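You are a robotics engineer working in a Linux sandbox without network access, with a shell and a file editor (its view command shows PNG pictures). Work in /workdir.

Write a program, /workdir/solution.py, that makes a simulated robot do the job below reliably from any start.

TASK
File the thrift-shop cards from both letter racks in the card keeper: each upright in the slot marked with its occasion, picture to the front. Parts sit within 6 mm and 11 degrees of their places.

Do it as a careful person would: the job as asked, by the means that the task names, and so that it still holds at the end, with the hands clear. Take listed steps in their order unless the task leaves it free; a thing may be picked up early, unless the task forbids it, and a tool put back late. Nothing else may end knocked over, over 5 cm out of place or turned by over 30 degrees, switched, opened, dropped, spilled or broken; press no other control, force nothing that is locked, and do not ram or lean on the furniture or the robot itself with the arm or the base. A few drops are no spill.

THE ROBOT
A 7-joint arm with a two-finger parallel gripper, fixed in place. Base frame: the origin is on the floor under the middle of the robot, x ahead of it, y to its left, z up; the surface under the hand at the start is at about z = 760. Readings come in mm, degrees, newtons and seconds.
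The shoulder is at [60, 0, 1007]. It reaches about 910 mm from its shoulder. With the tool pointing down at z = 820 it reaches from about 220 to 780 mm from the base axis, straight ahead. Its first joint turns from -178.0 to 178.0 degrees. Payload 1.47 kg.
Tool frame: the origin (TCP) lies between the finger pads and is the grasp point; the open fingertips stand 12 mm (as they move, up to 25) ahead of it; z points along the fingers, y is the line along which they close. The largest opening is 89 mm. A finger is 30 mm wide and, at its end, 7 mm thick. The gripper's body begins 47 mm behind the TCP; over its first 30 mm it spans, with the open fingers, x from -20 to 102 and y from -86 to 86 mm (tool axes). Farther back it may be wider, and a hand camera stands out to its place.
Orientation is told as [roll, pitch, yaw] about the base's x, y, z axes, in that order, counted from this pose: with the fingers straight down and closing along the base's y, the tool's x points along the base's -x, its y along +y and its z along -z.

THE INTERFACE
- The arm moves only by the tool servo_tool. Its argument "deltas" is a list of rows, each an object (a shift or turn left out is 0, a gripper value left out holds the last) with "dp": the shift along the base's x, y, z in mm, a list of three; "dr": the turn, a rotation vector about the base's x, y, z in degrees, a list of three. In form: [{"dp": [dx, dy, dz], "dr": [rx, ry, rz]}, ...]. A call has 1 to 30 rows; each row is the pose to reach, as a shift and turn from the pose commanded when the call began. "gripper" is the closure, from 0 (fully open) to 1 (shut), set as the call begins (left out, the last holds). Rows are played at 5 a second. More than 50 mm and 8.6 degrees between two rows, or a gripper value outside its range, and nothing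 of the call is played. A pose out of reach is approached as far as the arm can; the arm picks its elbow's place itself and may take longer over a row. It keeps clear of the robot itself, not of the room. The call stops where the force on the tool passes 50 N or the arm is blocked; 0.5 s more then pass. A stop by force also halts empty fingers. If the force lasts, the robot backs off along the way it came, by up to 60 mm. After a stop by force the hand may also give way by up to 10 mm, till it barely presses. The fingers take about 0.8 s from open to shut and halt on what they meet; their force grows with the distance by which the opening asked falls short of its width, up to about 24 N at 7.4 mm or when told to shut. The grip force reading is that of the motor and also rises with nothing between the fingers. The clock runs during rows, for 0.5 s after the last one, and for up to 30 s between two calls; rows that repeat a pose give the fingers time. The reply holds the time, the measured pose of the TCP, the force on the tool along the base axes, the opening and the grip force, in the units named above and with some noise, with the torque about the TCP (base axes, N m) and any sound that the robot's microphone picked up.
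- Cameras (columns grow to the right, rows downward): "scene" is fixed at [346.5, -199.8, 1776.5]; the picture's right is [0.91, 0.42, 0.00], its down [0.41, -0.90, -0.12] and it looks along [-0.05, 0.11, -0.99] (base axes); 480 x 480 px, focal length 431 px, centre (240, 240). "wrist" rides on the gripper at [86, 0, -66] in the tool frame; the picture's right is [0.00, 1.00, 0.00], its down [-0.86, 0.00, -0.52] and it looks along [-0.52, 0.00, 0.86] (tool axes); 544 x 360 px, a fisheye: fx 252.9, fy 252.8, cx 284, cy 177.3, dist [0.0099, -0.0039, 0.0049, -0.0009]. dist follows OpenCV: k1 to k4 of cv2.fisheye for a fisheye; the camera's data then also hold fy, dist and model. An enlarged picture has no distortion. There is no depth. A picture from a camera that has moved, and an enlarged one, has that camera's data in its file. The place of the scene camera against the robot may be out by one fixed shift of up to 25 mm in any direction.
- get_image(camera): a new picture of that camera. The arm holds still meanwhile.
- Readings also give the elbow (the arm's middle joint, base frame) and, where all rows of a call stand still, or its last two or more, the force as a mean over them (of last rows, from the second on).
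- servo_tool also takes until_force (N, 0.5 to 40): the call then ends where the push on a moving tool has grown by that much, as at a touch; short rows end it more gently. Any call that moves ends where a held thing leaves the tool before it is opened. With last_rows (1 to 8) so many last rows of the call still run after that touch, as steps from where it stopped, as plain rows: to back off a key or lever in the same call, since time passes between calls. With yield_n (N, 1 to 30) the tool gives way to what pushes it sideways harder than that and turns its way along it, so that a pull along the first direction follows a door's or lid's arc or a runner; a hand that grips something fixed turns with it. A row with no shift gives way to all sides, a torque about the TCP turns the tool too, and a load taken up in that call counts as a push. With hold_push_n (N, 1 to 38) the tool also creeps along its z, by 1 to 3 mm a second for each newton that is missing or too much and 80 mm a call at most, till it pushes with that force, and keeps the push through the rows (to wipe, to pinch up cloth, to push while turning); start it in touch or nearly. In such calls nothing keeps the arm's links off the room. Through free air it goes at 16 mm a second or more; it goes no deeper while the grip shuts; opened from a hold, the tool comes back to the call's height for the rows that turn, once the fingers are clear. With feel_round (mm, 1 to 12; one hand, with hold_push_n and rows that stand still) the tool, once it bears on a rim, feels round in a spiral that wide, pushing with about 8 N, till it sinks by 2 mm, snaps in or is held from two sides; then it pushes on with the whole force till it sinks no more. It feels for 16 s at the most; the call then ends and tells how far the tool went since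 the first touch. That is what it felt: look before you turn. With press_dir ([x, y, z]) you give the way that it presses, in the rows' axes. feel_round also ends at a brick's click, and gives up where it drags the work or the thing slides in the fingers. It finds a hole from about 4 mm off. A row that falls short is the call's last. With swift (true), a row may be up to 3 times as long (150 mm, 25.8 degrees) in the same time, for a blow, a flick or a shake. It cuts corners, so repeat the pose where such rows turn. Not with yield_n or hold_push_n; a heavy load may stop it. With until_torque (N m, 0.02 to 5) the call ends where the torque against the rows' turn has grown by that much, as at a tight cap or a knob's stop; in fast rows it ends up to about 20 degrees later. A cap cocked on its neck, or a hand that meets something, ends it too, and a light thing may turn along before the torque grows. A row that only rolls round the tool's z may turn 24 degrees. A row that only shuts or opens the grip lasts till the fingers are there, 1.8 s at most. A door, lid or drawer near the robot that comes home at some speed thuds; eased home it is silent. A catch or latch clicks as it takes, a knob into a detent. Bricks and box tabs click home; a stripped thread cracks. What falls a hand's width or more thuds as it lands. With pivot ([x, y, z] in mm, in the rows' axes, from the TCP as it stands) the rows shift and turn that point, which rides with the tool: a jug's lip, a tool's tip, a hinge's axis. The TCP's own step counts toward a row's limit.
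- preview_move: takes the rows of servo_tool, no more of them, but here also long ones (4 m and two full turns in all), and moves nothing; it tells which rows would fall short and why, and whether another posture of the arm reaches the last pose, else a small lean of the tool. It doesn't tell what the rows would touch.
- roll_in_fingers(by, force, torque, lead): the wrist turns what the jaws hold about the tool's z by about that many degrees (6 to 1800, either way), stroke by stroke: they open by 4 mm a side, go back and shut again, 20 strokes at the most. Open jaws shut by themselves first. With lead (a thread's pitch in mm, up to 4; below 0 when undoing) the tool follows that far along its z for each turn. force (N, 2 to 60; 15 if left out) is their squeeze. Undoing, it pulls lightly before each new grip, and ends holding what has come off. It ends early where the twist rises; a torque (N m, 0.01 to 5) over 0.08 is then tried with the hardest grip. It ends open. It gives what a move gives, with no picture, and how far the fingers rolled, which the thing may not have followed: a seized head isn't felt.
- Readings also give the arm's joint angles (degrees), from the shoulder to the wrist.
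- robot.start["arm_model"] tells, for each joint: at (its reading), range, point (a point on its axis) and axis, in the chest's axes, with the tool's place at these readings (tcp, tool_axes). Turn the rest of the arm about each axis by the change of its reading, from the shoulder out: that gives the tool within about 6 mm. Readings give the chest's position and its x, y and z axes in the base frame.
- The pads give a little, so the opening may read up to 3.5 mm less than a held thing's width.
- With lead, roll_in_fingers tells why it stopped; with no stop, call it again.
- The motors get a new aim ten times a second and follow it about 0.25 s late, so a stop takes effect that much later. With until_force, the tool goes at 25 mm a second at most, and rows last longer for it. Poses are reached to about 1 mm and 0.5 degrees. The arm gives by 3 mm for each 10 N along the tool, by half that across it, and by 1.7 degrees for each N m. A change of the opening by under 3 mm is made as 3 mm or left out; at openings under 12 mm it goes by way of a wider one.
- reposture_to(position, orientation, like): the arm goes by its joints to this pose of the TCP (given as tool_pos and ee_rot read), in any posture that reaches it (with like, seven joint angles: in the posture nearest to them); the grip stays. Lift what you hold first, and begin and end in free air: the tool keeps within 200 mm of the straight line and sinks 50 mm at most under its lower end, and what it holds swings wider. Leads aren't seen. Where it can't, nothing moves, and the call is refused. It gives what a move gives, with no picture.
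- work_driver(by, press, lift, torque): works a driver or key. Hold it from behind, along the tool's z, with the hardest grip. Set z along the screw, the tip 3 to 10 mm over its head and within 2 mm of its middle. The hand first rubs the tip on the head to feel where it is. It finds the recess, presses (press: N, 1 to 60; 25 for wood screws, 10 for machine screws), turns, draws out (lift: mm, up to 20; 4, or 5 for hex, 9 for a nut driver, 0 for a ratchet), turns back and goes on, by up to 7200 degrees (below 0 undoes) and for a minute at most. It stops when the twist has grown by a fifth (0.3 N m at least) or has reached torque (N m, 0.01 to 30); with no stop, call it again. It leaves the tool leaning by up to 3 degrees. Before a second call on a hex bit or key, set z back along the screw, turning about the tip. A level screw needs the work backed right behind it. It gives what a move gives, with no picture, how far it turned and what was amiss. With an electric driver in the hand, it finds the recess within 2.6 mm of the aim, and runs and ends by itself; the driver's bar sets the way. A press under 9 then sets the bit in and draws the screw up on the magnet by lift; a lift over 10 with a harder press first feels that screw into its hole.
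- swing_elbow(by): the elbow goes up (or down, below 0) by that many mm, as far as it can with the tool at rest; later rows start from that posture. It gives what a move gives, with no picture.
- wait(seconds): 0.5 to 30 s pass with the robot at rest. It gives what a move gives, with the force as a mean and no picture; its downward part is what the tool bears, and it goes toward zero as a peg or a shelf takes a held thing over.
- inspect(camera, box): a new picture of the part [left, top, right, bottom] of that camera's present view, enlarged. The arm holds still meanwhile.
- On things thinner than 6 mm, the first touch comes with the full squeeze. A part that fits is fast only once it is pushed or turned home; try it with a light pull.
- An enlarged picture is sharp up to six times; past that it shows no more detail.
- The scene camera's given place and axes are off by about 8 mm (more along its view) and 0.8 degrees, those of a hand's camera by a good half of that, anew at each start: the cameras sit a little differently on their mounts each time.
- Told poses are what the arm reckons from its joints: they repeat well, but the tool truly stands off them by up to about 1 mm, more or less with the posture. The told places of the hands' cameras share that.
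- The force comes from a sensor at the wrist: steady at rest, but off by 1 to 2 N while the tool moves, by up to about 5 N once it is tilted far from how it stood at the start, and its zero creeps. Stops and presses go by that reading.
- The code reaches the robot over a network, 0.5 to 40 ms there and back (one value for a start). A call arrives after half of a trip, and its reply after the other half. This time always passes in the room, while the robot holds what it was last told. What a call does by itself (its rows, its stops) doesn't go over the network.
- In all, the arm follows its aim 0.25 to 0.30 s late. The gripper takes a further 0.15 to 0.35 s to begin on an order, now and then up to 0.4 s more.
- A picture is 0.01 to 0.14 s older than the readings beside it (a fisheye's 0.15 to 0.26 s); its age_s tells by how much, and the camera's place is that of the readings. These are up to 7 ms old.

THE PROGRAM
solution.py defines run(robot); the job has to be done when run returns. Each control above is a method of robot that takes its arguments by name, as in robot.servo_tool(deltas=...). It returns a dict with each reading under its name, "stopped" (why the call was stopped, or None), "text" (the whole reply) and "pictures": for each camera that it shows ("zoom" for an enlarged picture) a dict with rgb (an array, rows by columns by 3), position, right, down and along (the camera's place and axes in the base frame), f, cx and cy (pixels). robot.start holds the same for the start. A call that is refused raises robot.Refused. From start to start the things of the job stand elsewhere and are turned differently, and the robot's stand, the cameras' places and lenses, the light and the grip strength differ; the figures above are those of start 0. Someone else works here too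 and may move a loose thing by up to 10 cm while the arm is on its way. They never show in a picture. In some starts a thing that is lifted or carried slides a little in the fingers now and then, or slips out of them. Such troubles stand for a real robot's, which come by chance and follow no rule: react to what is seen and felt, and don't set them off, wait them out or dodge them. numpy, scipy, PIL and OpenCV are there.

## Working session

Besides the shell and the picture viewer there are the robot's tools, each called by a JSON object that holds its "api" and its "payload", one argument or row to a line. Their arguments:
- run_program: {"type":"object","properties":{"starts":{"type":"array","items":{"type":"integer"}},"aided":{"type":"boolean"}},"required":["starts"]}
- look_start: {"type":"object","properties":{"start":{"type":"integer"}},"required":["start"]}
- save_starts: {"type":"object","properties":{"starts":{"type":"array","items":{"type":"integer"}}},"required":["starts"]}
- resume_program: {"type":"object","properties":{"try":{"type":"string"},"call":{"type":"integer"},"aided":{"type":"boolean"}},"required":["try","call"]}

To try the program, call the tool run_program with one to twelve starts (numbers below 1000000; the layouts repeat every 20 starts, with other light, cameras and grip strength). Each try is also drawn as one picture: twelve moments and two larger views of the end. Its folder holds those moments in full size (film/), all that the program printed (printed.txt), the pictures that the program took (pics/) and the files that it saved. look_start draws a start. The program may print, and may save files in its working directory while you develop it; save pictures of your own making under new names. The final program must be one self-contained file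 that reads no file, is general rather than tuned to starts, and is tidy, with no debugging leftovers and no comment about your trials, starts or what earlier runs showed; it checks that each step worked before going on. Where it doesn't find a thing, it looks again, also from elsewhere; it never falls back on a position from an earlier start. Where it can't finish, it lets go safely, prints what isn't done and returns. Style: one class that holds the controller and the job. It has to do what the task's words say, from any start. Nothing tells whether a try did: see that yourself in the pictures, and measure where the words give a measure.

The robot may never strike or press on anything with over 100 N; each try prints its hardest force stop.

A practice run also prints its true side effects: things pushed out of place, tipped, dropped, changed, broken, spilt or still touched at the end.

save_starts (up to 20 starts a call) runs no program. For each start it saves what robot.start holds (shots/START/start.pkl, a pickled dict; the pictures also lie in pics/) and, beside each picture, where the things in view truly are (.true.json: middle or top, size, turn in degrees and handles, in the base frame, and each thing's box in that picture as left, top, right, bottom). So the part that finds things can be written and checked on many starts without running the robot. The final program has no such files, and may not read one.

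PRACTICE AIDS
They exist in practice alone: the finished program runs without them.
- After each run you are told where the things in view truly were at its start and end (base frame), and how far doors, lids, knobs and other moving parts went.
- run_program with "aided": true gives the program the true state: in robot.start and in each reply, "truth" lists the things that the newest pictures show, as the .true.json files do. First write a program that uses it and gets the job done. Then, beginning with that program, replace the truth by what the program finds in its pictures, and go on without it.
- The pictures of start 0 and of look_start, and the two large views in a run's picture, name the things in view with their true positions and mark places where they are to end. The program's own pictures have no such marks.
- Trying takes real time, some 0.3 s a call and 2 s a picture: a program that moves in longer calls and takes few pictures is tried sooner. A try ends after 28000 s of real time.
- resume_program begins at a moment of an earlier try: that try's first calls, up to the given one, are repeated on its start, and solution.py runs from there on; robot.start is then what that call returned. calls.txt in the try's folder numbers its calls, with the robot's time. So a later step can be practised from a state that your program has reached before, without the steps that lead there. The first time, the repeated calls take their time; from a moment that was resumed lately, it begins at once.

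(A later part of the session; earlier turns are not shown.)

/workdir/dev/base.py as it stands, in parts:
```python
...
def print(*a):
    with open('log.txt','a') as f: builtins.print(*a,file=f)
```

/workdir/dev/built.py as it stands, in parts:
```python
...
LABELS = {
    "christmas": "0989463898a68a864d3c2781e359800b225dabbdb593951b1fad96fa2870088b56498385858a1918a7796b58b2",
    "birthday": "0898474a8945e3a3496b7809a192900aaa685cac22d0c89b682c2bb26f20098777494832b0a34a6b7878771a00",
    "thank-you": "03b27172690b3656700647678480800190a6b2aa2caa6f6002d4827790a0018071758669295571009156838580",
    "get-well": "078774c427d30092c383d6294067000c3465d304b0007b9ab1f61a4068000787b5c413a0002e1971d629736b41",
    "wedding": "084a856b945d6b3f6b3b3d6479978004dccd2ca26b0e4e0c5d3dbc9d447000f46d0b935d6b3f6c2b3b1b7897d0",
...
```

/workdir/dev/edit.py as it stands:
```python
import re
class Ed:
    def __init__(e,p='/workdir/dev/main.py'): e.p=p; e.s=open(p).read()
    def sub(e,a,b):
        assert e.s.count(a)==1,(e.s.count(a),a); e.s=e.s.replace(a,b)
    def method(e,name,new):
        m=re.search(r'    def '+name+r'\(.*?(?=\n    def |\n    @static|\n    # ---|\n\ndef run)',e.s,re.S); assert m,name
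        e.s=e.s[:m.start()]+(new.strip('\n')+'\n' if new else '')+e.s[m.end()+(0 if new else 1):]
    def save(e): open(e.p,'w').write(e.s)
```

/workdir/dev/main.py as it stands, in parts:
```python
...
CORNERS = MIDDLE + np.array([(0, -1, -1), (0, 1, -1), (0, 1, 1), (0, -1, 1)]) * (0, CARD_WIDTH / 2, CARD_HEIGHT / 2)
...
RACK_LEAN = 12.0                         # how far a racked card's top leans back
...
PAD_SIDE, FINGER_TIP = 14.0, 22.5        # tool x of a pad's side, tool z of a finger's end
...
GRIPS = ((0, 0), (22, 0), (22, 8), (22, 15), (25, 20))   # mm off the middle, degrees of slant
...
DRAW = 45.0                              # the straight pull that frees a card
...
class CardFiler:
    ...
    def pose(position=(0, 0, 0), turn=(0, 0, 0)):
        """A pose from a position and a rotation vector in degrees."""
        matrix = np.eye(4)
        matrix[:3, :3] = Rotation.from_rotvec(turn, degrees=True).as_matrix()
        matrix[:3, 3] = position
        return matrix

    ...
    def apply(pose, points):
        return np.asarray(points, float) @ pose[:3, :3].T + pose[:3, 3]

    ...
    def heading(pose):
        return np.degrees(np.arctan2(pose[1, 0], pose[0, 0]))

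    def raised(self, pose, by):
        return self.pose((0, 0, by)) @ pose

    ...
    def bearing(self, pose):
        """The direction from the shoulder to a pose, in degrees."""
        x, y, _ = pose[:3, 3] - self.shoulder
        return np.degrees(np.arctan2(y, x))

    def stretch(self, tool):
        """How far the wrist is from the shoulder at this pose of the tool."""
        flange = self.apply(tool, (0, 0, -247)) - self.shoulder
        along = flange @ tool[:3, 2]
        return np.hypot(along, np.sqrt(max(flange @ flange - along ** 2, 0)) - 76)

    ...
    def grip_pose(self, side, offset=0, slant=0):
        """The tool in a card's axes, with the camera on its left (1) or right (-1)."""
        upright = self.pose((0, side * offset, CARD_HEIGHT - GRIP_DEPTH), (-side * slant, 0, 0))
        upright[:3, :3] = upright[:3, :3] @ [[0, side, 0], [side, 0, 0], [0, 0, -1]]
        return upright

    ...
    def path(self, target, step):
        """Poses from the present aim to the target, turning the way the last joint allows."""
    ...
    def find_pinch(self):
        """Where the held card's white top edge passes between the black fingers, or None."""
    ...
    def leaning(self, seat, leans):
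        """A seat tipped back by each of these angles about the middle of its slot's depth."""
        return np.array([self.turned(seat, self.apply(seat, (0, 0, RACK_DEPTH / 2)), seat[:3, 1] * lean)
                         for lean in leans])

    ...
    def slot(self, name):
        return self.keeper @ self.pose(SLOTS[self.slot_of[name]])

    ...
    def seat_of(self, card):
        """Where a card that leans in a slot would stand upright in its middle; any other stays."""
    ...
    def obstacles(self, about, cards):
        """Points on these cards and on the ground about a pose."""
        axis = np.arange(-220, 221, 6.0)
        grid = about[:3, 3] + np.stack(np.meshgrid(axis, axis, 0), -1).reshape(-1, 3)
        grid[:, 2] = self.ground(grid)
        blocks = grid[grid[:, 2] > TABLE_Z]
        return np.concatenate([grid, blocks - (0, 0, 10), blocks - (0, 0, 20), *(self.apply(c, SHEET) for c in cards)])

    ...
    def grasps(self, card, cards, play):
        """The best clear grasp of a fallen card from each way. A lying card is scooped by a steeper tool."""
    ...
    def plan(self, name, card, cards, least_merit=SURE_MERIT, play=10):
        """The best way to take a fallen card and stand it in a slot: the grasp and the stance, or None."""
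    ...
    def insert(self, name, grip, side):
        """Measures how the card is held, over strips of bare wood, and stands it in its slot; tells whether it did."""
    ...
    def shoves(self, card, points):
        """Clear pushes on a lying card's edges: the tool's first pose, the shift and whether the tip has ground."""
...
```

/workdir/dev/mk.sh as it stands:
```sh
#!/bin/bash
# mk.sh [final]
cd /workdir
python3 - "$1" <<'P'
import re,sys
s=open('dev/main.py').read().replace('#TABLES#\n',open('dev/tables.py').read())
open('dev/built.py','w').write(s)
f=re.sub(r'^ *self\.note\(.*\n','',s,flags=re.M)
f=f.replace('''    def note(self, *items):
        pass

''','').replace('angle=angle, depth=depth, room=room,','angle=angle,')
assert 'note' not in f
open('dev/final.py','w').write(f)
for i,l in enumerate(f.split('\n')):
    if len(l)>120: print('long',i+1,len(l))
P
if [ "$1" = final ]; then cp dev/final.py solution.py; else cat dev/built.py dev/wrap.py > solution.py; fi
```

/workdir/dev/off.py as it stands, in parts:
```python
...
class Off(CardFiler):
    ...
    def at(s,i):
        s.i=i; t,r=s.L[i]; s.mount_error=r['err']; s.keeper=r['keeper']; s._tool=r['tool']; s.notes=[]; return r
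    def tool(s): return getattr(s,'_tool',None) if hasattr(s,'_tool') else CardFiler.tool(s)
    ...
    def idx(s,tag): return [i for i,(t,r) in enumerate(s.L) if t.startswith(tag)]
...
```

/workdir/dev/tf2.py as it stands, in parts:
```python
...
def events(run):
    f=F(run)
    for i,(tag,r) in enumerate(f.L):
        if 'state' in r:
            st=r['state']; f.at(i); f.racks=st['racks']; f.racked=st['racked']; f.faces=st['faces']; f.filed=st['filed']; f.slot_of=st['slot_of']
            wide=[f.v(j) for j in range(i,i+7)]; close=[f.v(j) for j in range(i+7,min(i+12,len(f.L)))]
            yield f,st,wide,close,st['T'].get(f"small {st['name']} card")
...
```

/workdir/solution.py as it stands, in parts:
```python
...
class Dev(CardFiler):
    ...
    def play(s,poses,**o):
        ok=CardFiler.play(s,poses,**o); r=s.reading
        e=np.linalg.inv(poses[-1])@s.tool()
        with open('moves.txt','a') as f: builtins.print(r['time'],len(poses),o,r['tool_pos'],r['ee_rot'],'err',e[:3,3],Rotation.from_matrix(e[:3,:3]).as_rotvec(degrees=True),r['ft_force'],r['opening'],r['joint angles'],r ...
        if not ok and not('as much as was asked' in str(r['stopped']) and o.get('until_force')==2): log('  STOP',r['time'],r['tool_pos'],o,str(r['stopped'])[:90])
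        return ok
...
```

```bash
cd /workdir; cat dev/rec.sh; bash dev/rec.sh runs/026_start129 | cut -c1-200; bash dev/rec.sh runs/026_start110 | cut -c1-200 | head -60
```

```text
for r in "$@"; do echo "## $r"; sed -n '/^DROP\|left the tool\|PICK/,$p' $r/log.txt | grep -v "    fallen\|  fit \|  title\|  pinch\|  foot\|holderr\|  keeper\|^card\|  grip\|  rack\|  lean\|  hold" | sed 's/np.float64(\([0-9]*\.[0-9]\)[0-9]*)/\1/g; s/stopped in row//; s/; the commanded.*//; s/: the force on the tool changed by as much as was asked//' | cut -c1-170; done
## runs/026_start129
  STOP 496.2 [528.0, 27.0, 1084.2] {}  19: the held thing left the tool
  FILED thank-you False [154.   28.5] 90 [760.0, 761.0] bias None
find_fallen thank-you 508.4 [ 517.03   18.95 1127.09]
  FALLEN thank-you true [139.42  80.74 -32.3 ] 90 err [-0.5   0.58  0.47] 90.0
RETRIEVE thank-you False 546.6
  TIPBACK 561.5
  TIPBACK 578.3
  TIPBACK 589.4
  TIPBACK 600.5
    depth [-0.11]
  FILED new home True [ 2.  -1.5] 1 [768.0, 895.0] bias None
    depth [-1.6]
  FILED christmas True [ 2.  -0.5] 1 [768.0, 895.0] bias None
    depth [-0.58]
  FILED new baby True [ 2.  -0.5] 1 [768.0, 895.0] bias None
    depth [-1.42]
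  FILED valentine True [ 2.  -0.5] 1 [768.0, 895.0] bias None
  STOP 903.7 [498.1, 416.6, 1068.0] {'gripper': 0.0} None
  STOP 904.5 [497.9, 416.5, 1067.5] {'gripper': 0.0} None
  STOP 905.3 [496.6, 417.6, 1067.6] {'gripper': 0.0} None
  STOP 906.1 [496.7, 417.6, 1067.6] {'gripper': 0.0} None
  STOP 906.9 [495.5, 418.7, 1068.4] {'gripper': 0.0} None
  STOP 907.7 [490.4, 421.1, 1068.3] {'gripper': 0.0} None
  STOP 908.5 [484.8, 422.8, 1068.2] {'gripper': 0.0} None
  STOP 909.3 [480.5, 424.7, 1069.1] {'gripper': 0.0} None
  STOP 910.1 [475.2, 426.7, 1070.1] {'gripper': 0.0} None
  STOP 912.8 [476.3, 427.9, 1070.3] {} None
  STOP 913.6 [476.2, 428.9, 1069.2] {} None
  STOP 914.3 [476.3, 429.7, 1069.1] {} None
  STOP 915.9 [476.4, 430.3, 1068.1] {'gripper': 0.797752808988764} None
  STOP 916.7 [476.1, 431.5, 1068.0] {'gripper': 0.797752808988764} None
  STOP 917.5 [476.3, 432.4, 1067.0] {'gripper': 0.797752808988764} None
  STOP 918.3 [476.8, 432.8, 1066.7] {} None
  STOP 919.1 [477.7, 433.6, 1066.0] {} None
  STOP 919.9 [479.0, 434.7, 1065.9] {} None
  STOP 920.7 [479.1, 434.5, 1064.8] {'gripper': 0.797752808988764} None
  STOP 921.4 [479.6, 435.9, 1064.0] {'gripper': 0.797752808988764} None
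  STOP 922.2 [480.9, 436.9, 1062.8] {'gripper': 0.797752808988764} None
  STOP 923.2 [480.7, 437.8, 1061.8] {'gripper': 0.797752808988764} None
  STOP 924.0 [481.4, 437.6, 1062.1] {'gripper': 0.797752808988764} None
  STOP 924.8 [482.5, 439.2, 1060.8] {'gripper': 0.797752808988764} None
  STOP 925.6 [482.9, 440.3, 1060.9] {} None
  STOP 926.4 [484.3, 441.2, 1059.9] {} None
  STOP 927.2 [485.5, 441.1, 1059.6] {} None
  STOP 928.0 [486.8, 442.5, 1058.5] {'gripper': 0.797752808988764} None
  STOP 928.7 [486.5, 443.3, 1057.7] {'gripper': 0.797752808988764} None
  STOP 929.5 [487.6, 444.7, 1056.6] {'gripper': 0.797752808988764} None
  STOP 931.4 [559.2, 415.8, 1065.0] {'gripper': 0.0} None
  STOP 932.4 [575.2, 409.1, 1067.5] {'gripper': 0.0} None
  STOP 933.2 [582.3, 405.6, 1068.3] {'gripper': 0.0} None
  STOP 934.1 [582.5, 404.7, 1067.9] {'gripper': 0.0} None
  STOP 934.8 [582.9, 403.2, 1068.5] {'gripper': 0.0} None
  STOP 935.6 [582.8, 402.5, 1068.8] {'gripper': 0.0} None
  STOP 936.6 [574.0, 398.5, 1070.2] {'gripper': 0.0} None
  STOP 937.4 [566.5, 394.9, 1070.8] {'gripper': 0.0} None
  STOP 938.1 [561.0, 391.9, 1072.2] {'gripper': 0.0} None
  STOP 969.0 [666.3, 343.0, 1069.7] {'gripper': 0.0} None
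  STOP 969.8 [666.6, 344.2, 1070.6] {'gripper': 0.0} None
  STOP 970.6 [666.1, 346.6, 1070.6] {'gripper': 0.0} None
  STOP 971.4 [660.9, 347.2, 1071.2] {'gripper': 0.0} None
  STOP 972.2 [656.6, 348.3, 1071.6] {'gripper': 0.0} None
  STOP 973.0 [652.5, 349.3, 1071.9] {'gripper': 0.0} None
  STOP 974.1 [598.5, 360.7, 1073.9] {'gripper': 0.0} None
  STOP 975.0 [583.6, 363.1, 1074.8] {'gripper': 0.0} None
  STOP 976.0 [571.8, 364.9, 1076.0] {'gripper': 0.0} None
find_fallen thank-you 997.5 [479.68  59.74 792.3 ]
  FALLEN thank-you true [139.56  80.83 -32.3 ] 90 err None None
find_fallen thank-you 1055.6 [690.95 374.05 777.  ]
  FALLEN thank-you true [139.56  80.83 -32.3 ] 90 err [-0.5   0.62  0.5 ] 90.0
RETRIEVE thank-you False 1093.5
  FILED christmas True [ 2.  -0.5] 1 [768.0, 895.0] bias None
  FILED birthday True [ 2.  -0.5] 1 [768.0, 895.0] bias None
  FILED get-well True [ 2.  -0.5] 1 [768.0, 895.0] bias None
  FILED wedding True [ 3.  -0.5] 2 [768.0, 895.0] bias None
  FILED new baby True [ 2.  -0.5] 1 [768.0, 895.0] bias None
  FILED easter True [ 2.  -0.5] 1 [768.0, 895.0] bias None
  FILED halloween True [2.  0.5] 1 [768.0, 895.0] bias None
  FILED valentine True [ 2.  -0.5] 1 [768.0, 895.0] bias None
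  STRAIGHTEN 1143.5
  FILED good luck True [ 2.  -0.5] 2 [768.0, 895.0] bias None
  FILED new home True [ 2.  -1.5] 1 [768.0, 895.0] bias None
  FILED christmas True [ 2.  -0.5] 1 [768.0, 895.0] bias None
  FILED birthday True [ 2.  -0.5] 1 [768.0, 895.0] bias None
  FILED get-well True [ 2.  -0.5] 1 [768.0, 895.0] bias None
  FILED wedding True [ 3.  -0.5] 2 [768.0, 895.0] bias None
  FILED new baby True [ 2.  -0.5] 1 [768.0, 895.0] bias None
  FILED easter True [ 2.  -0.5] 1 [768.0, 895.0] bias None
  FILED halloween True [2.  0.5] 1 [768.0, 895.0] bias None
  FILED valentine True [ 2.  -0.5] 1 [768.0, 895.0] bias None
  FILED good luck True [ 2.  -0.5] 2 [768.0, 895.0] bias None
  FILED new home True [ 2.  -1.5] 1 [768.0, 895.0] bias None
done 10 1200.7
## runs/026_start110
  STOP 58.9 [414.0, 479.1, 1060.0] {}  10: the held thing left the tool
  FILED wedding False [ -1.87 -57.45] 90 [792.0, 795.0] bias None
find_fallen wedding 69.8 [ 414.    479.21 1105.  ]
  FALLEN wedding true [43.07 -4.87  0.46] 90 err [-0.04  1.09  0.24] 90.0
RETRIEVE wedding False 105.4
  TIPBACK 182.4
  STOP 196.1 [232.5, 673.2, 941.6] {'until_force': 3}  8
  TIPBACK 197.8
  TIPBACK 208.8
  TIPBACK 219.8
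  TIPBACK 230.7
  TIPBACK 241.7
  TIPBACK 252.6
  TIPBACK 270.8
  TIPBACK 281.7
  TIPBACK 292.7
  STOP 346.9 [486.1, 426.5, 910.1] {'until_force': 2.5}  8
    depth [25.4]
  STOP 364.1 [486.5, 426.0, 909.5] {'until_force': 2.5}  7
    depth [25.14]
  STOP 381.2 [485.0, 428.0, 909.6] {'until_force': 2.5}  7
    depth [25.27]
  STOP 401.0 [487.2, 424.9, 909.9] {'until_force': 2.5}  7
    depth [25.51]
  STOP 418.2 [483.6, 429.1, 909.4] {'until_force': 2.5}  7
    depth [25.04]
  STOP 435.5 [489.1, 423.8, 910.0] {'until_force': 2.5}  8
    depth [25.02]
    depth [-0.57]
  FILED good luck False [-88.54 113.31] 24 [768.0, 920.0] bias None
find_fallen good luck 470.4 [374.83 415.38 932.67]
  FALLEN good luck true [-73.29  61.16  51.46] 24 err [ 0.98 -0.05  0.1 ] 24.7
    plan {'merit': 11.9, 'angle': -30, 'depth': 33, 'room': 9.9, 'scoop': 0} 0 [485.84 426.38 768.24  45.13]
  STOP 542.4 [469.3, 442.9, 923.1] {'until_force': 2.5}  4
    depth [30.27]
  STOP 555.7 [466.9, 445.0, 923.1] {'until_force': 2.5}  4
    depth [30.27]
  STOP 569.2 [471.2, 441.2, 923.1] {'until_force': 2.5}  5
    depth [30.27]
  STOP 582.6 [470.1, 444.6, 923.2] {'until_force': 2.5}  5
    depth [30.42]
  STOP 595.9 [468.2, 441.0, 923.2] {'until_force': 2.5}  4
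    depth [30.38]
  STOP 609.2 [464.1, 447.7, 923.3] {'until_force': 2.5}  4
    depth [30.6]
  STOP 622.6 [473.5, 439.0, 923.2] {'until_force': 2.5}  5
    depth [30.5]
  STOP 641.8 [451.4, 545.2, 917.2] {'until_force': 2.5}  17
    depth [7.26]
  FILED good luck False [ 62.07 114.02] 25 [768.0, 921.0] bias None
find_fallen good luck 657.8 [451.6  550.71 962.31]
  FALLEN good luck true [77.5  61.6  51.46] 25 err [-0.01 -0.28  0.03] 25.0
    plan {'merit': 11.9, 'angle': -30, 'depth': 33, 'room': 7.9, 'scoop': 0} 0 [486.15 426.32 768.24  45.3 ]
  STOP 730.2 [511.1, 402.3, 918.1] {'until_force': 2.5}  8
    depth [24.9]
  STOP 744.3 [507.6, 404.7, 917.4] {'until_force': 2.5}  8
    depth [24.32]
  STOP 759.5 [513.0, 401.1, 917.1] {'until_force': 2.5}  8
    depth [24.08]
```

```bash
cd /workdir; cat dev/tp.py; cat dev/off.py; sed -n '/card thank-you/,/FILED thank-you/p' runs/026_start129/log.txt | cut -c1-150 | grep -v "keeper\|pinch" | head -60; grep -n -B3 -A12 "find_fallen wedding 69" runs/026_start110/log.txt | cut -c1-160
```

```text
import sys; sys.path.insert(0,'dev')
from tf2 import *
run=sys.argv[1]; K=[int(x) for x in sys.argv[2:]]
for k,(f,st,wide,close,t) in enumerate(events(run)):
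    if k not in K: continue
    card,cards=st['result']; name=st['name']
    print(k,f.apply(np.linalg.inv(f.keeper),card[:3,3]),(np.linalg.inv(f.keeper)@card)[:3,:3].T.ravel())
    pts=f.obstacles(f.keeper,cards)
    for g in sorted(f.grasps(card,cards,6),key=lambda g:abs(g['angle']))[:10]:
        h=f.slot(name)@g['grip']
        print('  ',g['angle'],g['scoop'],round(g['merit'],1),g['depth'],g['grip'][1:3,3],'down',round(g['astride'][2,2],2),'slot z',round(h[2,2],2),'stretch',round(f.stretch(h)),'clear',round(f.clearance(h,17,pts),1),'head',round(f.heading(g['astride'])),round(f.heading(h)))
    p=f.plan(name,card,cards) or f.plan(name,card,cards,-3,6); print(p and (p[0]['angle'],p[1][0]))
    ims=[cv2.resize(draw(f,v,[card]),(500,420)) for v in (wide[0],wide[2],wide[5])]
    cv2.imwrite(f'pics/m{run[-2:]}.png',np.hstack(ims))
import sys,pickle,glob; sys.path.insert(0,'dev')
from built import *
np.set_printoptions(precision=2,suppress=True,linewidth=200)
class Rb:
    def __init__(s,n): s.start=pickle.load(open(f'shots/{int(n)%20}/start.pkl','rb'))
class Off(CardFiler):
    def __init__(s,run):
        CardFiler.__init__(s,Rb(run.split('start')[-1])); s.L=pickle.load(open(run+'/log.pkl','rb')); s.notes=[]; s.run_=run
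    def at(s,i):
        s.i=i; t,r=s.L[i]; s.mount_error=r['err']; s.keeper=r['keeper']; s._tool=r['tool']; s.notes=[]; return r
    def tool(s): return getattr(s,'_tool',None) if hasattr(s,'_tool') else CardFiler.tool(s)
    def v(s,i): return s.view(s.L[i][1]['pictures']['zoom'],s.L[i][1]['err'])
    def look(s,*a,**k): s.i+=1; return s.v(s.i-1)
    def note(s,*a): s.notes.append(a)
    def idx(s,tag): return [i for i,(t,r) in enumerate(s.L) if t.startswith(tag)]
    def truth(s,i): return {t['name']:t for t in (s.L[i][1]['truth'] or [])}
card thank-you  err [ 0.07  0.64 -0.15] 0.2
    grip 0 0
    foot [79.72] [116] [0.29]
    foot [83.16] [118] [0.28]
    foot [79.14] [117] [0.25]
  STOP 381.6 [465.4, 112.0, 914.1] {'until_force': 2.5} stopped in row 4: the force on the tool changed by as much as was asked; the commanded pos
    depth [30.1]
    foot [80.49] [117] [0.29]
    foot [83.07] [118] [0.28]
    foot [79.46] [118] [0.25]
  STOP 404.0 [464.0, 112.2, 914.6] {'until_force': 2.5} stopped in row 5: the force on the tool changed by as much as was asked; the commanded pos
    depth [30.6]
    foot [81.43] [118] [0.29]
    foot [82.94] [118] [0.28]
    foot [79.27] [117] [0.25]
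  STOP 426.4 [464.5, 114.7, 914.4] {'until_force': 2.5} stopped in row 4: the force on the tool changed by as much as was asked; the commanded pos
    depth [30.4]
    foot [80.78] [117] [0.28]
    foot [83.69] [118] [0.29]
    foot [79.37] [118] [0.25]
  STOP 448.9 [465.1, 111.0, 913.9] {'until_force': 2.5} stopped in row 4: the force on the tool changed by as much as was asked; the commanded pos
    depth [29.9]
    foot [79.12] [114] [0.29]
    foot [81.61] [116] [0.28]
    foot [76.17] [114] [0.24]
  STOP 469.0 [465.0, 116.2, 938.0] {'until_force': 3} stopped in row 8: the force on the tool changed by as much as was asked; the commanded pos
    depth [54.]
    foot [78.73] [114] [0.28]
    foot [80.88] [114] [0.29]
    foot [77.] [114] [0.25]
  STOP 489.0 [464.5, 108.7, 939.0] {'until_force': 3} stopped in row 7: the force on the tool changed by as much as was asked; the commanded pos
    depth [55.]
  STOP 496.2 [528.0, 27.0, 1084.2] {} stopped in row 19: the held thing left the tool; the commanded pose is now the measured on
    fit [ 0.6  4.   0.2 -2. ] [0.01 0.28 0.4  0.34]
    title christmas [0.3  0.27 9.  ]
card None
  FILED thank-you False [154.   28.5] 90 [760.0, 761.0] bias None
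10-    fit [ 6.5  0.4  3.4 -0.2] [-0.03  0.03  0.02  0.18]
11-card None
12-  FILED wedding False [ -1.87 -57.45] 90 [792.0, 795.0] bias None
13:find_fallen wedding 69.8 [ 414.    479.21 1105.  ]
14-    fallen [471.71 480.59 793.73] [0.56] [0.76]
15-    fallen [471.62 480.62 793.65] [0.56] [0.76]
16-    fallen [379.6  553.03 787.98] [0.29] [0.35]
17-    fallen [459.55 391.89 788.87] [0.24] [0.33]
18-    fallen [378.44 472.77 788.61] [0.25] [0.36]
19-    fallen [471.3  480.87 794.28] [0.57] [0.75]
20-  FALLEN wedding true [43.07 -4.87  0.46] 90 err [-0.04  1.09  0.24] 90.0
21-RETRIEVE wedding False 105.4
22-  TIPBACK 182.4
23-  STOP 196.1 [232.5, 673.2, 941.6] {'until_force': 3} stopped in row 8: the force on the tool changed by as much as was asked; the commanded pos
24-  TIPBACK 197.8
25-  TIPBACK 208.8
```

View /workdir/runs/026_start129/film.png

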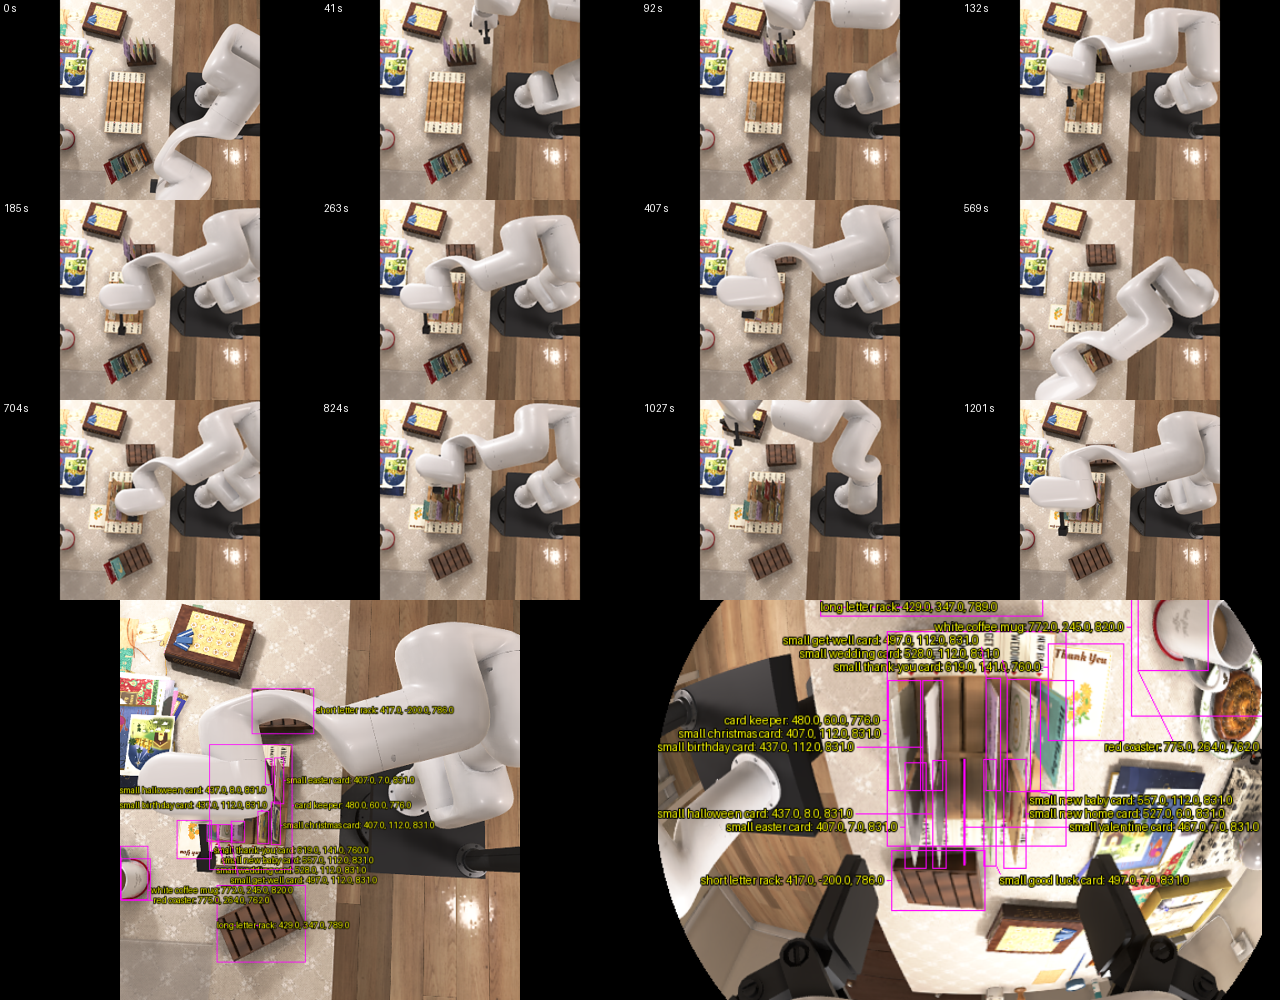

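```bash
cd /workdir; sed -n '/card thank-you/,/FILED thank-you/p' runs/026_start129/log.txt | grep pinch | tr '\n' ' '; echo; grep -h pinch runs/02[1-6]*/log.txt | tr -d '[]' | awk '{printf "%.1f\n",$2}' | sort -n | uniq -c | awk '{printf "%s:%s ",$2,$1}'; cat dev/sf.py; python3 dev/sf.py "find_(pinch|foot) thank" 4 0.6 4 runs/026_start129
```

```text
    pinch [0.24]     pinch [0.24]     pinch [0.22]     pinch [0.23]     pinch [0.22]     pinch [0.21]     pinch [0.23]     pinch [0.23]     pinch [0.22]     pinch [0.23]     pinch [0.25]     pinch [0.23]     pinch [0.22]     pinch [0.22]     pinch [0.22]     pinch [0.23]     pinch [0.23]     pinch [0.22] 
0.1:15 0.2:22 0.3:18 0.4:48 0.5:124 0.6:17 0.7:21 0.8:99 0.9:28 1.0:4 1.1:13 1.2:1 import sys,pickle,cv2,numpy as np,re
sys.path.insert(0,'dev')
# sf.py regex cols scale max run...
rx,cols,sc,mx=sys.argv[1],int(sys.argv[2]),float(sys.argv[3]),int(sys.argv[4])
ims=[]
for run in sys.argv[5:]:
    k=0
    for t,r in pickle.load(open(run+'/log.pkl','rb')):
        if re.search(rx,t) and k<mx:
            k+=1
            for c in r['pictures'].values():
                i=cv2.resize(c['rgb'][...,::-1],None,fx=sc,fy=sc,interpolation=cv2.INTER_AREA).copy(); cv2.putText(i,run.split('start')[-1]+' '+t,(5,15),0,0.45,(0,255,0),1); ims.append(i)
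W=max(i.shape[1] for i in ims);rows=[]
for k in range(0,len(ims),cols):
    g=ims[k:k+cols]; H=max(i.shape[0] for i in g)
    r=np.zeros((H,W*cols,3),np.uint8)
    for j,i in enumerate(g): r[:i.shape[0],j*W:j*W+i.shape[1]]=i
    rows.append(r)
cv2.imwrite('pics/m.png',np.vstack(rows))
```

View /workdir/pics/m.png

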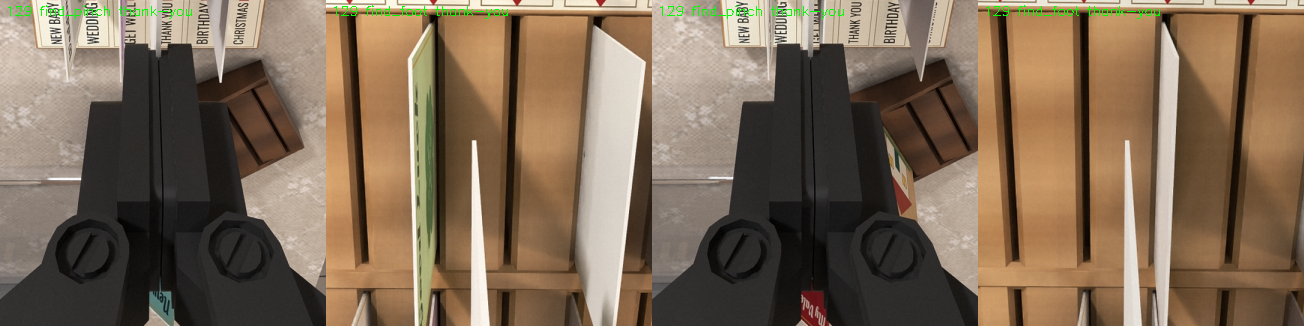

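```bash
cd /workdir; python3 - <<'E'
import sys; sys.path.insert(0,'dev')
from edit import Ed
e=Ed()
e.sub("line = np.linspace(*self.apply(tool, [(PAD_SIDE, 0, FINGER_TIP - 4), (PAD_SIDE, 0, -20)]), 154)","line = np.linspace(*self.apply(tool, [(PAD_SIDE, 0, FINGER_TIP + 3), (PAD_SIDE, 0, -20)]), 182)")
e.save()
E
bash dev/mk.sh; cat > dev/t50.py <<'E'
import sys; sys.path.insert(0,'dev')
from off import *
for run in sys.argv[1:]:
    f=Off(run); out=[]
    for i in f.idx('find_pinch'):
        r=f.at(i); p=f.find_pinch()
        z=None if p is None else round(float(f.apply(np.linalg.inv(f.tool()),p)[2])+11,1)
        out.append((z,round(float(f.notes[-1][1]),2)))
    print(run,out)
E
python3 dev/t50.py runs/026_start129 runs/026_start119 runs/026_start29; cat dev/tf2.py
```

```text
runs/026_start129 [(0.3, 0.82), (2.1, 0.85), (0.3, 0.84), (0.0, 0.84), (0.8, 0.83), (-0.2, 0.39), (31.2, 0.56), (31.7, 0.56), (31.7, 0.56), (31.2, 0.59), (31.7, 0.57), (34.0, 0.58), (34.0, 0.56), (31.5, 0.55), (34.0, 0.58), (31.5, 0.58), (31.7, 0.57), (31.7, 0.58), (31.5, 0.57), (32.2, 0.56), (33.5, 0.56), (31.5, 0.57), (31.5, 0.55), (31.7, 0.57), (0.8, 0.47), (-0.2, 0.52), (0.3, 0.46), (1.1, 0.47), (14.9, 0.62), (14.6, 0.65), (1.1, 0.51), (1.6, 0.53)]
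runs/026_start119 [(-0.7, 0.82), (-0.7, 0.87), (-0.7, 0.85), (-0.2, 0.8), (-0.2, 0.85), (-1.0, 0.49), (-1.0, 0.48), (-0.2, 0.49), (-0.7, 0.52), (5.3, 0.58), (0.3, 0.66)]
runs/026_start29 [(-0.5, 0.91), (5.8, 0.82), (0.0, 0.89), (0.0, 0.87), (-0.2, 0.87), (6.8, 0.56), (-0.5, 0.49), (0.3, 0.53), (0.3, 0.55), (-0.2, 0.5), (-0.2, 0.52), (3.1, 0.52)]
import time
from off import *
class F(Off):
    def reaches(s,*poses): return all(s.stretch(p)<=REACH+8 for p in poses)
def events(run):
    f=F(run)
    for i,(tag,r) in enumerate(f.L):
        if 'state' in r:
            st=r['state']; f.at(i); f.racks=st['racks']; f.racked=st['racked']; f.faces=st['faces']; f.filed=st['filed']; f.slot_of=st['slot_of']
            wide=[f.v(j) for j in range(i,i+7)]; close=[f.v(j) for j in range(i+7,min(i+12,len(f.L)))]
            yield f,st,wide,close,st['T'].get(f"small {st['name']} card")
def draw(f,v,cards,lines=()):
    i=v['rgb'][...,::-1].astype(np.uint8).copy()
    for l in lines: p=f.project(v,l); cv2.line(i,tuple(p[0].astype(int)),tuple(p[1].astype(int)),(255,0,0),1)
    for k,c in enumerate(cards): cv2.polylines(i,[f.project(v,f.apply(c,[(0,-44.5,0),(0,44.5,0),(0,44.5,127),(0,0,127),(0,0,117),(0,0,127),(0,-44.5,127)])).round().astype(np.int32)],True,(0,255,0) if k==0 else (0,0,255),1)
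    return i

def face_of(f,name,upto):
    i=[i for i,(tag,r) in enumerate(f.L[:upto]) if r.get('found') and r['found'][1]==name][0]
    return f.print_on(f.v(i-1),f.L[i][1]['found'][0])
if __name__=='__main__':
  for run in sys.argv[1:]:
    if '011' in run:
        import tfall
        f,st,t=tfall.load(run); E=[(f,st,f.views,None,t)]
    else: E=itertools.islice(events(run),1)
    for f,st,wide,close,t in E:
        name=st['name']; f.faces[name]=face_of(f,name,9999); t0=time.time()
        cards=f.standing_cards(wide); f.notes=[]; G=sorted(f.fallen_guesses(wide,name,cards),key=lambda g:-g[0])
        c=G[0][1]
        print(run[5:],name,round(time.time()-t0),'tilt',round(np.degrees(np.arccos(c[2,2]))),t['tilt'],[(round(float(n[2]),2),round(float(n[3]),2),round(float(np.linalg.norm(n[1]-t['centre'])))) for n in sorted(f.notes,key=lambda n:-n[2]-n[3])],end=' ')
        if close: f.fit_fallen(close,c,name,cards); n=f.notes[-1]; print('close',round(n[2],2),round(n[3],2),n[1]-t['centre'],end='')
        print(flush=True)
```

```bash
cd /workdir; cat > dev/t51.py <<'E'
import sys; sys.path.insert(0,'dev')
from tf2 import *
run=sys.argv[1]; K=int(sys.argv[2])
for k,(f,st,wide,close,t) in enumerate(events(run)):
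    if k!=K: continue
    card,cards=st['result']; name=st['name']; inv=np.linalg.inv(f.keeper)
    print(f.apply(inv@card,CORNERS))
    print('now',len(f.grasps(card,cards,10)))
    for tool,shift,gr in f.shoves(card,f.obstacles(card,cards)):
        c=f.pose(shift)@card; G=f.grasps(c,cards,10)
        print(inv[:3,:3]@shift,gr,round(f.stretch(tool)),round(f.stretch(f.pose(shift)@tool)),[(g['angle'],g['scoop'],g['depth'],round(g['merit'],1),round(f.stretch(g['astride']))) for g in sorted(G,key=lambda g:-g['merit'])[:4]], (lambda p:p and p[1][0])(f.plan(name,c,cards)))
    break
E
python3 dev/t51.py runs/026_start110 0; grep -c preview runs/026_start110/calls.txt; awk '$2>100 && $2<183' runs/026_start110/calls.txt | awk '{print $4}' | uniq -c | head -20
```

```text
[[-15.45 -54.5    0.5 ]
 [-24.5   34.04   0.5 ]
 [101.84  46.97   0.5 ]
 [110.89 -41.57   0.5 ]]
now 0
[19.9   2.04  0.  ] True 484 504 [] None
[19.9   2.04  0.  ] True 484 504 [] None
[  2.04 -19.9    0.  ] True 560 559 [] None
[  2.04 -19.9    0.  ] True 560 559 [] None
[-2.04 19.9   0.  ] True 564 562 [] None
[-2.04 19.9   0.  ] True 564 562 [] None
[34.82  3.56  0.  ] True 484 519 [] None
[34.82  3.56  0.  ] True 484 519 [] None
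[  3.56 -34.82   0.  ] True 560 559 [] None
[  3.56 -34.82   0.  ] True 560 559 [] None
[-3.56 34.82  0.  ] True 564 560 [] None
[-3.56 34.82  0.  ] True 564 560 [] None
[  5.6  -54.71   0.  ] True 560 559 [] None
[  5.6  -54.71   0.  ] True 560 559 [] None
[-5.6  54.71  0.  ] True 564 560 [] None
[-5.6  54.71  0.  ] True 564 560 [] None
[  8.14 -79.58   0.  ] True 560 561 [(-90, 45, 24, np.float64(4.1), 637), (-90, 45, 24, np.float64(3.8), 637)] None
[  8.14 -79.58   0.  ] True 560 561 [(-90, 45, 24, np.float64(4.0), 637), (-90, 45, 24, np.float64(3.9), 637)] None
[-8.14 79.58  0.  ] True 564 559 [] None
[-8.14 79.58  0.  ] True 564 559 [] None
[  11.2  -109.43    0.  ] True 560 563 [(-90, 45, 24, np.float64(4.2), 633), (-90, 45, 24, np.float64(4.1), 633)] None
[  11.2  -109.43    0.  ] True 560 563 [(-90, 45, 24, np.float64(4.0), 633), (-90, 45, 24, np.float64(4.0), 633)] None
[-11.2  109.43   0.  ] True 564 560 [] None
[-11.2  109.43   0.  ] True 564 560 [] None
139
      1 servo_tool
      1 inspect
      1 servo_tool
      1 inspect
      1 servo_tool
      1 inspect
      1 servo_tool
      1 inspect
     24 preview_move
      2 servo_tool
      1 inspect
```

```bash
cd /workdir; cat dev/drop.py; python3 - <<'P'
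import re,glob,numpy as np
for f in sorted(glob.glob('runs/0*/moves.txt')):
    L=open(f).read().split('\n'); t0=None; src=open(f.replace('moves.txt','solution.py')).read()
    for i,l in enumerate(L):
        if "'gripper': 1.0" in l: t0=float(l.split()[0]); p0=l.split('} ')[1].split(']')[0]
        if 'left the tool' in l: print(f[5:-10],round(float(l.split()[0])-t0,1),p0,'->',l.split('} ')[1].split(']')[0], l.split('{')[1].split('}')[0])
P
```

```text
# ---- development: forced drops ----
import random
class Dropped(BaseException): pass
class Drop(Dev):
    def insert(s,name,grip,side):
        s.count=getattr(s,'count',0)+1
        if s.count not in s.when: return Dev.insert(s,name,grip,side)
        rnd=s.rnd
        now=s.aim@np.linalg.inv(grip)
        places=[s.at_height(now,CARRY_HEIGHT),s.at_height(s.keeper@s.pose((0,side*35,0)),CARRY_HEIGHT),s.at_height(s.slot(name),CARRY_HEIGHT),s.raised(s.slot(name),45)]
        leg=rnd.choices(range(4),[2,5,2,1])[0]
        for p in places[:leg]: s.carry(p,grip)
        p=places[leg]; rows=s.path(s.within_reach(p@grip,p[:3,3]),40)
        k=rnd.randrange(len(rows))
        if k>1: s.play(rows[:k-1])
        s.play(rows[max(k-1,0):k+2]+[rows[min(k+1,len(rows)-1)]]*2,gripper=1-9/89)
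        s.robot.wait(seconds=1.0)
        s.play([s.aim]*4,gripper=1.0)
        log('DROP',s.count,name,'leg',leg,k,len(rows),'time',s.reading['time'])
        s.dropped=name
        return False
    def retrieve(s,name,points):
        ok=Dev.retrieve(s,name,points)
        if STOP_AFTER and name==getattr(s,'dropped',None):
            s.move(s.above(s.aim)); raise Dropped
        return ok
STOP_AFTER=True
def run(robot):
    d=Drop(robot); d.rnd=random.Random(int(np.asarray(robot.start['pictures']['scene']['rgb']).sum()))
    d.when=[d.rnd.randint(1,11)]
    try: d.run()
    except Dropped: pass
    except Exception: log(traceback.format_exc()); raise
    finally: pickle.dump(d.pics,open('log.pkl','wb')); log('done',len(d.filed),d.reading['time'])
009_start3 6.4 [375.8, 274.9, 893.8 -> [479.3, -24.1, 1065.9 
010_start24 6.7 [460.0, -202.2, 900.0 -> [480.2, 94.4, 1060.1 
010_start27 16.1 [127.3, 522.2, 893.3 -> [436.3, 376.9, 937.1 'until_force': 3
010_start29 6.9 [445.6, -196.3, 899.7 -> [478.5, 94.8, 1060.1 
010_start29 2.2 [361.4, 311.3, 882.2 -> [361.3, 311.1, 927.1 'until_force': 3
010_start31 2.6 [574.3, 121.0, 899.2 -> [574.3, 121.0, 944.7 'until_force': 3
010_start35 9.7 [326.0, 274.8, 887.7 -> [414.4, 62.9, 1057.5 
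011_start45 13.7 [350.1, 211.9, 881.2 -> [385.2, -93.5, 974.6 'until_force': 3
011_start51 4.3 [551.9, 99.6, 893.3 -> [551.6, 99.7, 1058.8 
014_start43 19.9 [349.3, -254.4, 882.4 -> [525.8, 63.3, 921.6 'until_force': 2.5
018_start52 10.6 [445.3, 567.8, 818.2 -> [523.7, 388.0, 1083.3 
018_start54 2.2 [493.7, 127.7, 905.3 -> [493.7, 126.9, 950.1 'until_force': 3
019_start41 1.4 [362.0, 5.5, 810.1 -> [363.4, 4.3, 833.8 'until_force': 8
019_start54 6.5 [492.8, 127.9, 905.5 -> [479.7, -175.0, 1060.4 
021_start29 6.7 [385.5, -204.3, 888.1 -> [479.2, 94.6, 1060.5 
021_start29 8.2 [534.6, -117.9, 814.3 -> [531.9, -117.2, 1083.9 
021_start29 0.9 [346.3, -201.1, 924.5 -> [345.8, -201.1, 934.4 'until_force': 8
021_start3 13.0 [409.3, -262.3, 893.5 -> [434.5, 62.8, 993.5 'until_force': 3
021_start3 15.0 [378.0, 275.6, 887.0 -> [464.4, 63.5, 963.0 'until_force': 3
021_start3 18.4 [435.4, 288.6, 899.6 -> [404.5, 63.8, 918.1 'until_force': 3
021_start43 6.9 [496.0, 302.1, 911.6 -> [480.3, -25.5, 1060.0 
021_start54 9.3 [494.1, 127.8, 906.0 -> [554.7, -88.2, 1060.9 
021_start54 6.4 [498.0, -403.7, 899.5 -> [479.5, -104.9, 1059.6 
021_start6 11.7 [423.4, -365.2, 893.7 -> [433.7, -39.0, 1018.8 'until_force': 3
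026_start110 7.0 [540.1, 181.7, 881.5 -> [414.0, 479.1, 1060.0 
026_start110 13.1 [580.6, 225.2, 894.0 -> [369.6, 457.7, 990.6 'until_force': 3
026_start110 2.2 [218.6, 671.5, 927.1 -> [216.1, 671.7, 967.7 'until_force': 8
026_start111 11.9 [571.3, 122.3, 899.5 -> [355.0, 353.0, 1060.5 
026_start117 15.9 [332.8, 538.7, 911.7 -> [534.2, 263.0, 938.6 'until_force': 3
026_start129 139.6 [389.2, 325.9, 887.3 -> [528.0, 27.0, 1084.2 
026_start29 17.3 [468.2, 368.7, 905.8 -> [555.0, 113.0, 918.7 'until_force': 3
```

```bash
cd /workdir; cat > dev/t52.py <<'E'
import sys; sys.path.insert(0,'dev')
from off import *
f=Off('runs/026_start112'); f.at(40); f.slot_of={n:i for i,n in enumerate(LABELS)}
for i,(t,r) in enumerate(f.L):
    if r.get('found') and r['found'][1]=='valentine':
        card=r['found'][0]; seat=f.seat_of(card); side=r['args']['side']; print(card[:3,3],f.heading(card),f.bearing(card),side,f.shoulder)
        for sd in (1,-1):
          for o,s in GRIPS:
            g=f.grip_pose(sd,o,s); print(sd,o,s,[round(f.stretch(p)) for p in (seat@f.pose((RACK_LEAN,0,DRAW))@g,seat@f.pose((0,0,DRAW))@g,seat@f.pose((0,0,25))@g,seat@g,f.raised(f.slot('valentine'),45)@g,f.leaning(seat,[-3])[0]@f.pose((0,0,DRAW))@g)])
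        break
E
python3 dev/t52.py; python3 - <<'P'
import glob,re
best=[]
for f in glob.glob('runs/02[1-6]*/moves.txt'):
    for l in open(f):
        m=re.search(r'\[([^\]]*)\] (\d+) (.*)$',l)
        j=[float(x) for x in m[1].split(',')]
        best.append((int(m[2]),j[3],m[3][:30],l.split('err')[1].split(']')[0]))
import collections
d=collections.defaultdict(list)
for s,j,st,e in best:
    if s>=628: d[s].append(j)
for s in sorted(d): print(s,len(d[s]),round(min(d[s])),round(max(d[s])))
P
```

```text
[366.58 623.56 795.67] 52.851166062726634 63.82235857580567 -1 [  60.1    0.1 1007. ]
1 0 0 [694, 683, 676, 667, 532, 662]
1 22 0 [698, 687, 680, 672, 529, 667]
1 22 8 [706, 695, 688, 680, 524, 675]
1 22 15 [712, 701, 694, 687, 521, 682]
1 25 20 [717, 707, 700, 692, 519, 688]
-1 0 0 [694, 683, 676, 667, 532, 662]
-1 22 0 [690, 679, 672, 664, 536, 659]
-1 22 8 [685, 674, 667, 658, 544, 653]
-1 22 15 [680, 669, 662, 654, 551, 649]
-1 25 20 [677, 665, 659, 651, 558, 645]
628 141 48 76
629 128 46 68
630 128 46 75
631 154 45 74
632 125 46 71
634 3 48 48
635 9 46 48
636 12 46 47
637 5 43 47
638 7 43 46
639 8 42 46
644 1 38 38
648 3 22 25
650 1 25 25
664 3 19 22
```

```bash
cd /workdir; grep -n -A14 "card valentine" runs/010_start32/log.txt | head -24 | cut -c1-150; tail -2 runs/010_start32/log.txt; grep -n -A22 "def choose_grip" runs/010_start32/solution.py; awk '$1>0' runs/010_start32/moves.txt | grep -E "\] 6[4-9][0-9] " | cut -c1-250
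```

```text
66:card valentine  err [-0.87 -0.44  0.  ] -0.3
67-    rack [0.03 0.02 0.01 0.02 0.06 0.36] [282.75 512.54 892.13  52.89]
68-    fit [ 0.5 -0.4 -0.2  6.2] [0.8  0.68 0.8  0.9 ]
69-    title valentine [0.84 0.39 0.5 ]
70:card valentine  err [1.11 0.46 0.13] -0.3
71-    rack [0.03 0.03 0.02 0.02 0.04 0.37] [282.14 511.74 892.13  52.89]
72-    fit [ 0.8  0.  -0.   6.8] [0.77 0.72 0.8  0.86]
73-    title valentine [0.87 0.39 0.  ]
74:card valentine  err [-0.25  0.34  0.05] -0.1
75-    rack [0.03 0.03 0.01 0.02 0.05 0.37] [282.14 511.74 892.13  52.89]
76-    rack [0.5  0.58 0.57 0.54 0.38 0.02] [623.22 131.95 892.13  38.89]
77-    fit [ 0.3 -4.   0.9  6.6] [0.04 0.45 0.68 0.34]
78-    title wedding [0.83 0.37 1.  ]
79-card wedding  err [-0.79 -0.49 -0.04] -0.2
80-    grip 0 0
81-    keeper [509.14 381.1  793.63  44.9 ]
82-    pinch [0.76]
83-    foot [15.14] [87] [-11.44]
84-    hold [-1.43 -0.1   0.01]
85-    holderr [-0.04 -0.62  1.73] 0 0.4
86-    depth [5.5]
87-    fit [  1.6 -10.   -0.2  -2.2] [0.75 0.81]
88-  FILED wedding True [ 0.96 -0.88] 0 [768.0, 895.0] bias None
--
  FILED valentine True [ 1.56 -1.95] 1 [768.0, 895.0] bias None
done 11
619:    def choose_grip(self, seat, name, side):
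620-        """The plainest grip with which the arm reaches both the card's seat and its slot, or None."""
621-        for offset, slant in GRIPS:
622-            grip = self.grip_pose(side, offset, slant)
623-            poses = (seat @ self.pose((12, 0, DRAW)) @ grip, self.raised(self.slot(name), 45) @ grip)
624-            if max(map(self.stretch, poses)) <= REACH + 6:
625-                self.note("grip", offset, slant)
626-                return grip
627-        return None
628-
629-    def let_go(self):
630-        self.set_opening(RELEASE_OPENING)
631-        self.move(self.raised(self.aim, DRAW), 8)
632-
633-    def pick(self, card, grip):
634-        """Pinches a card, stands it upright and draws it out; tells whether it is in the hand."""
635-        astride = self.pose(self.apply(card, (0, 0, CARD_HEIGHT - 14)) - (0, 0, CARD_HEIGHT - 14),
636-                            (0, 0, self.heading(card))) @ grip
637-        grasp = self.seat_of(card) @ grip
638-        if (self.move(self.raised(astride, DRAW)) and self.move(astride, 5, until_force=3) and self.move(grasp, 4)):
639-            unloaded = self.reading["ft_force"][2]
640-            self.set_opening(0)
641-            drawn = self.holding() and self.move(self.raised(grasp, DRAW), 5, until_force=3)
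```

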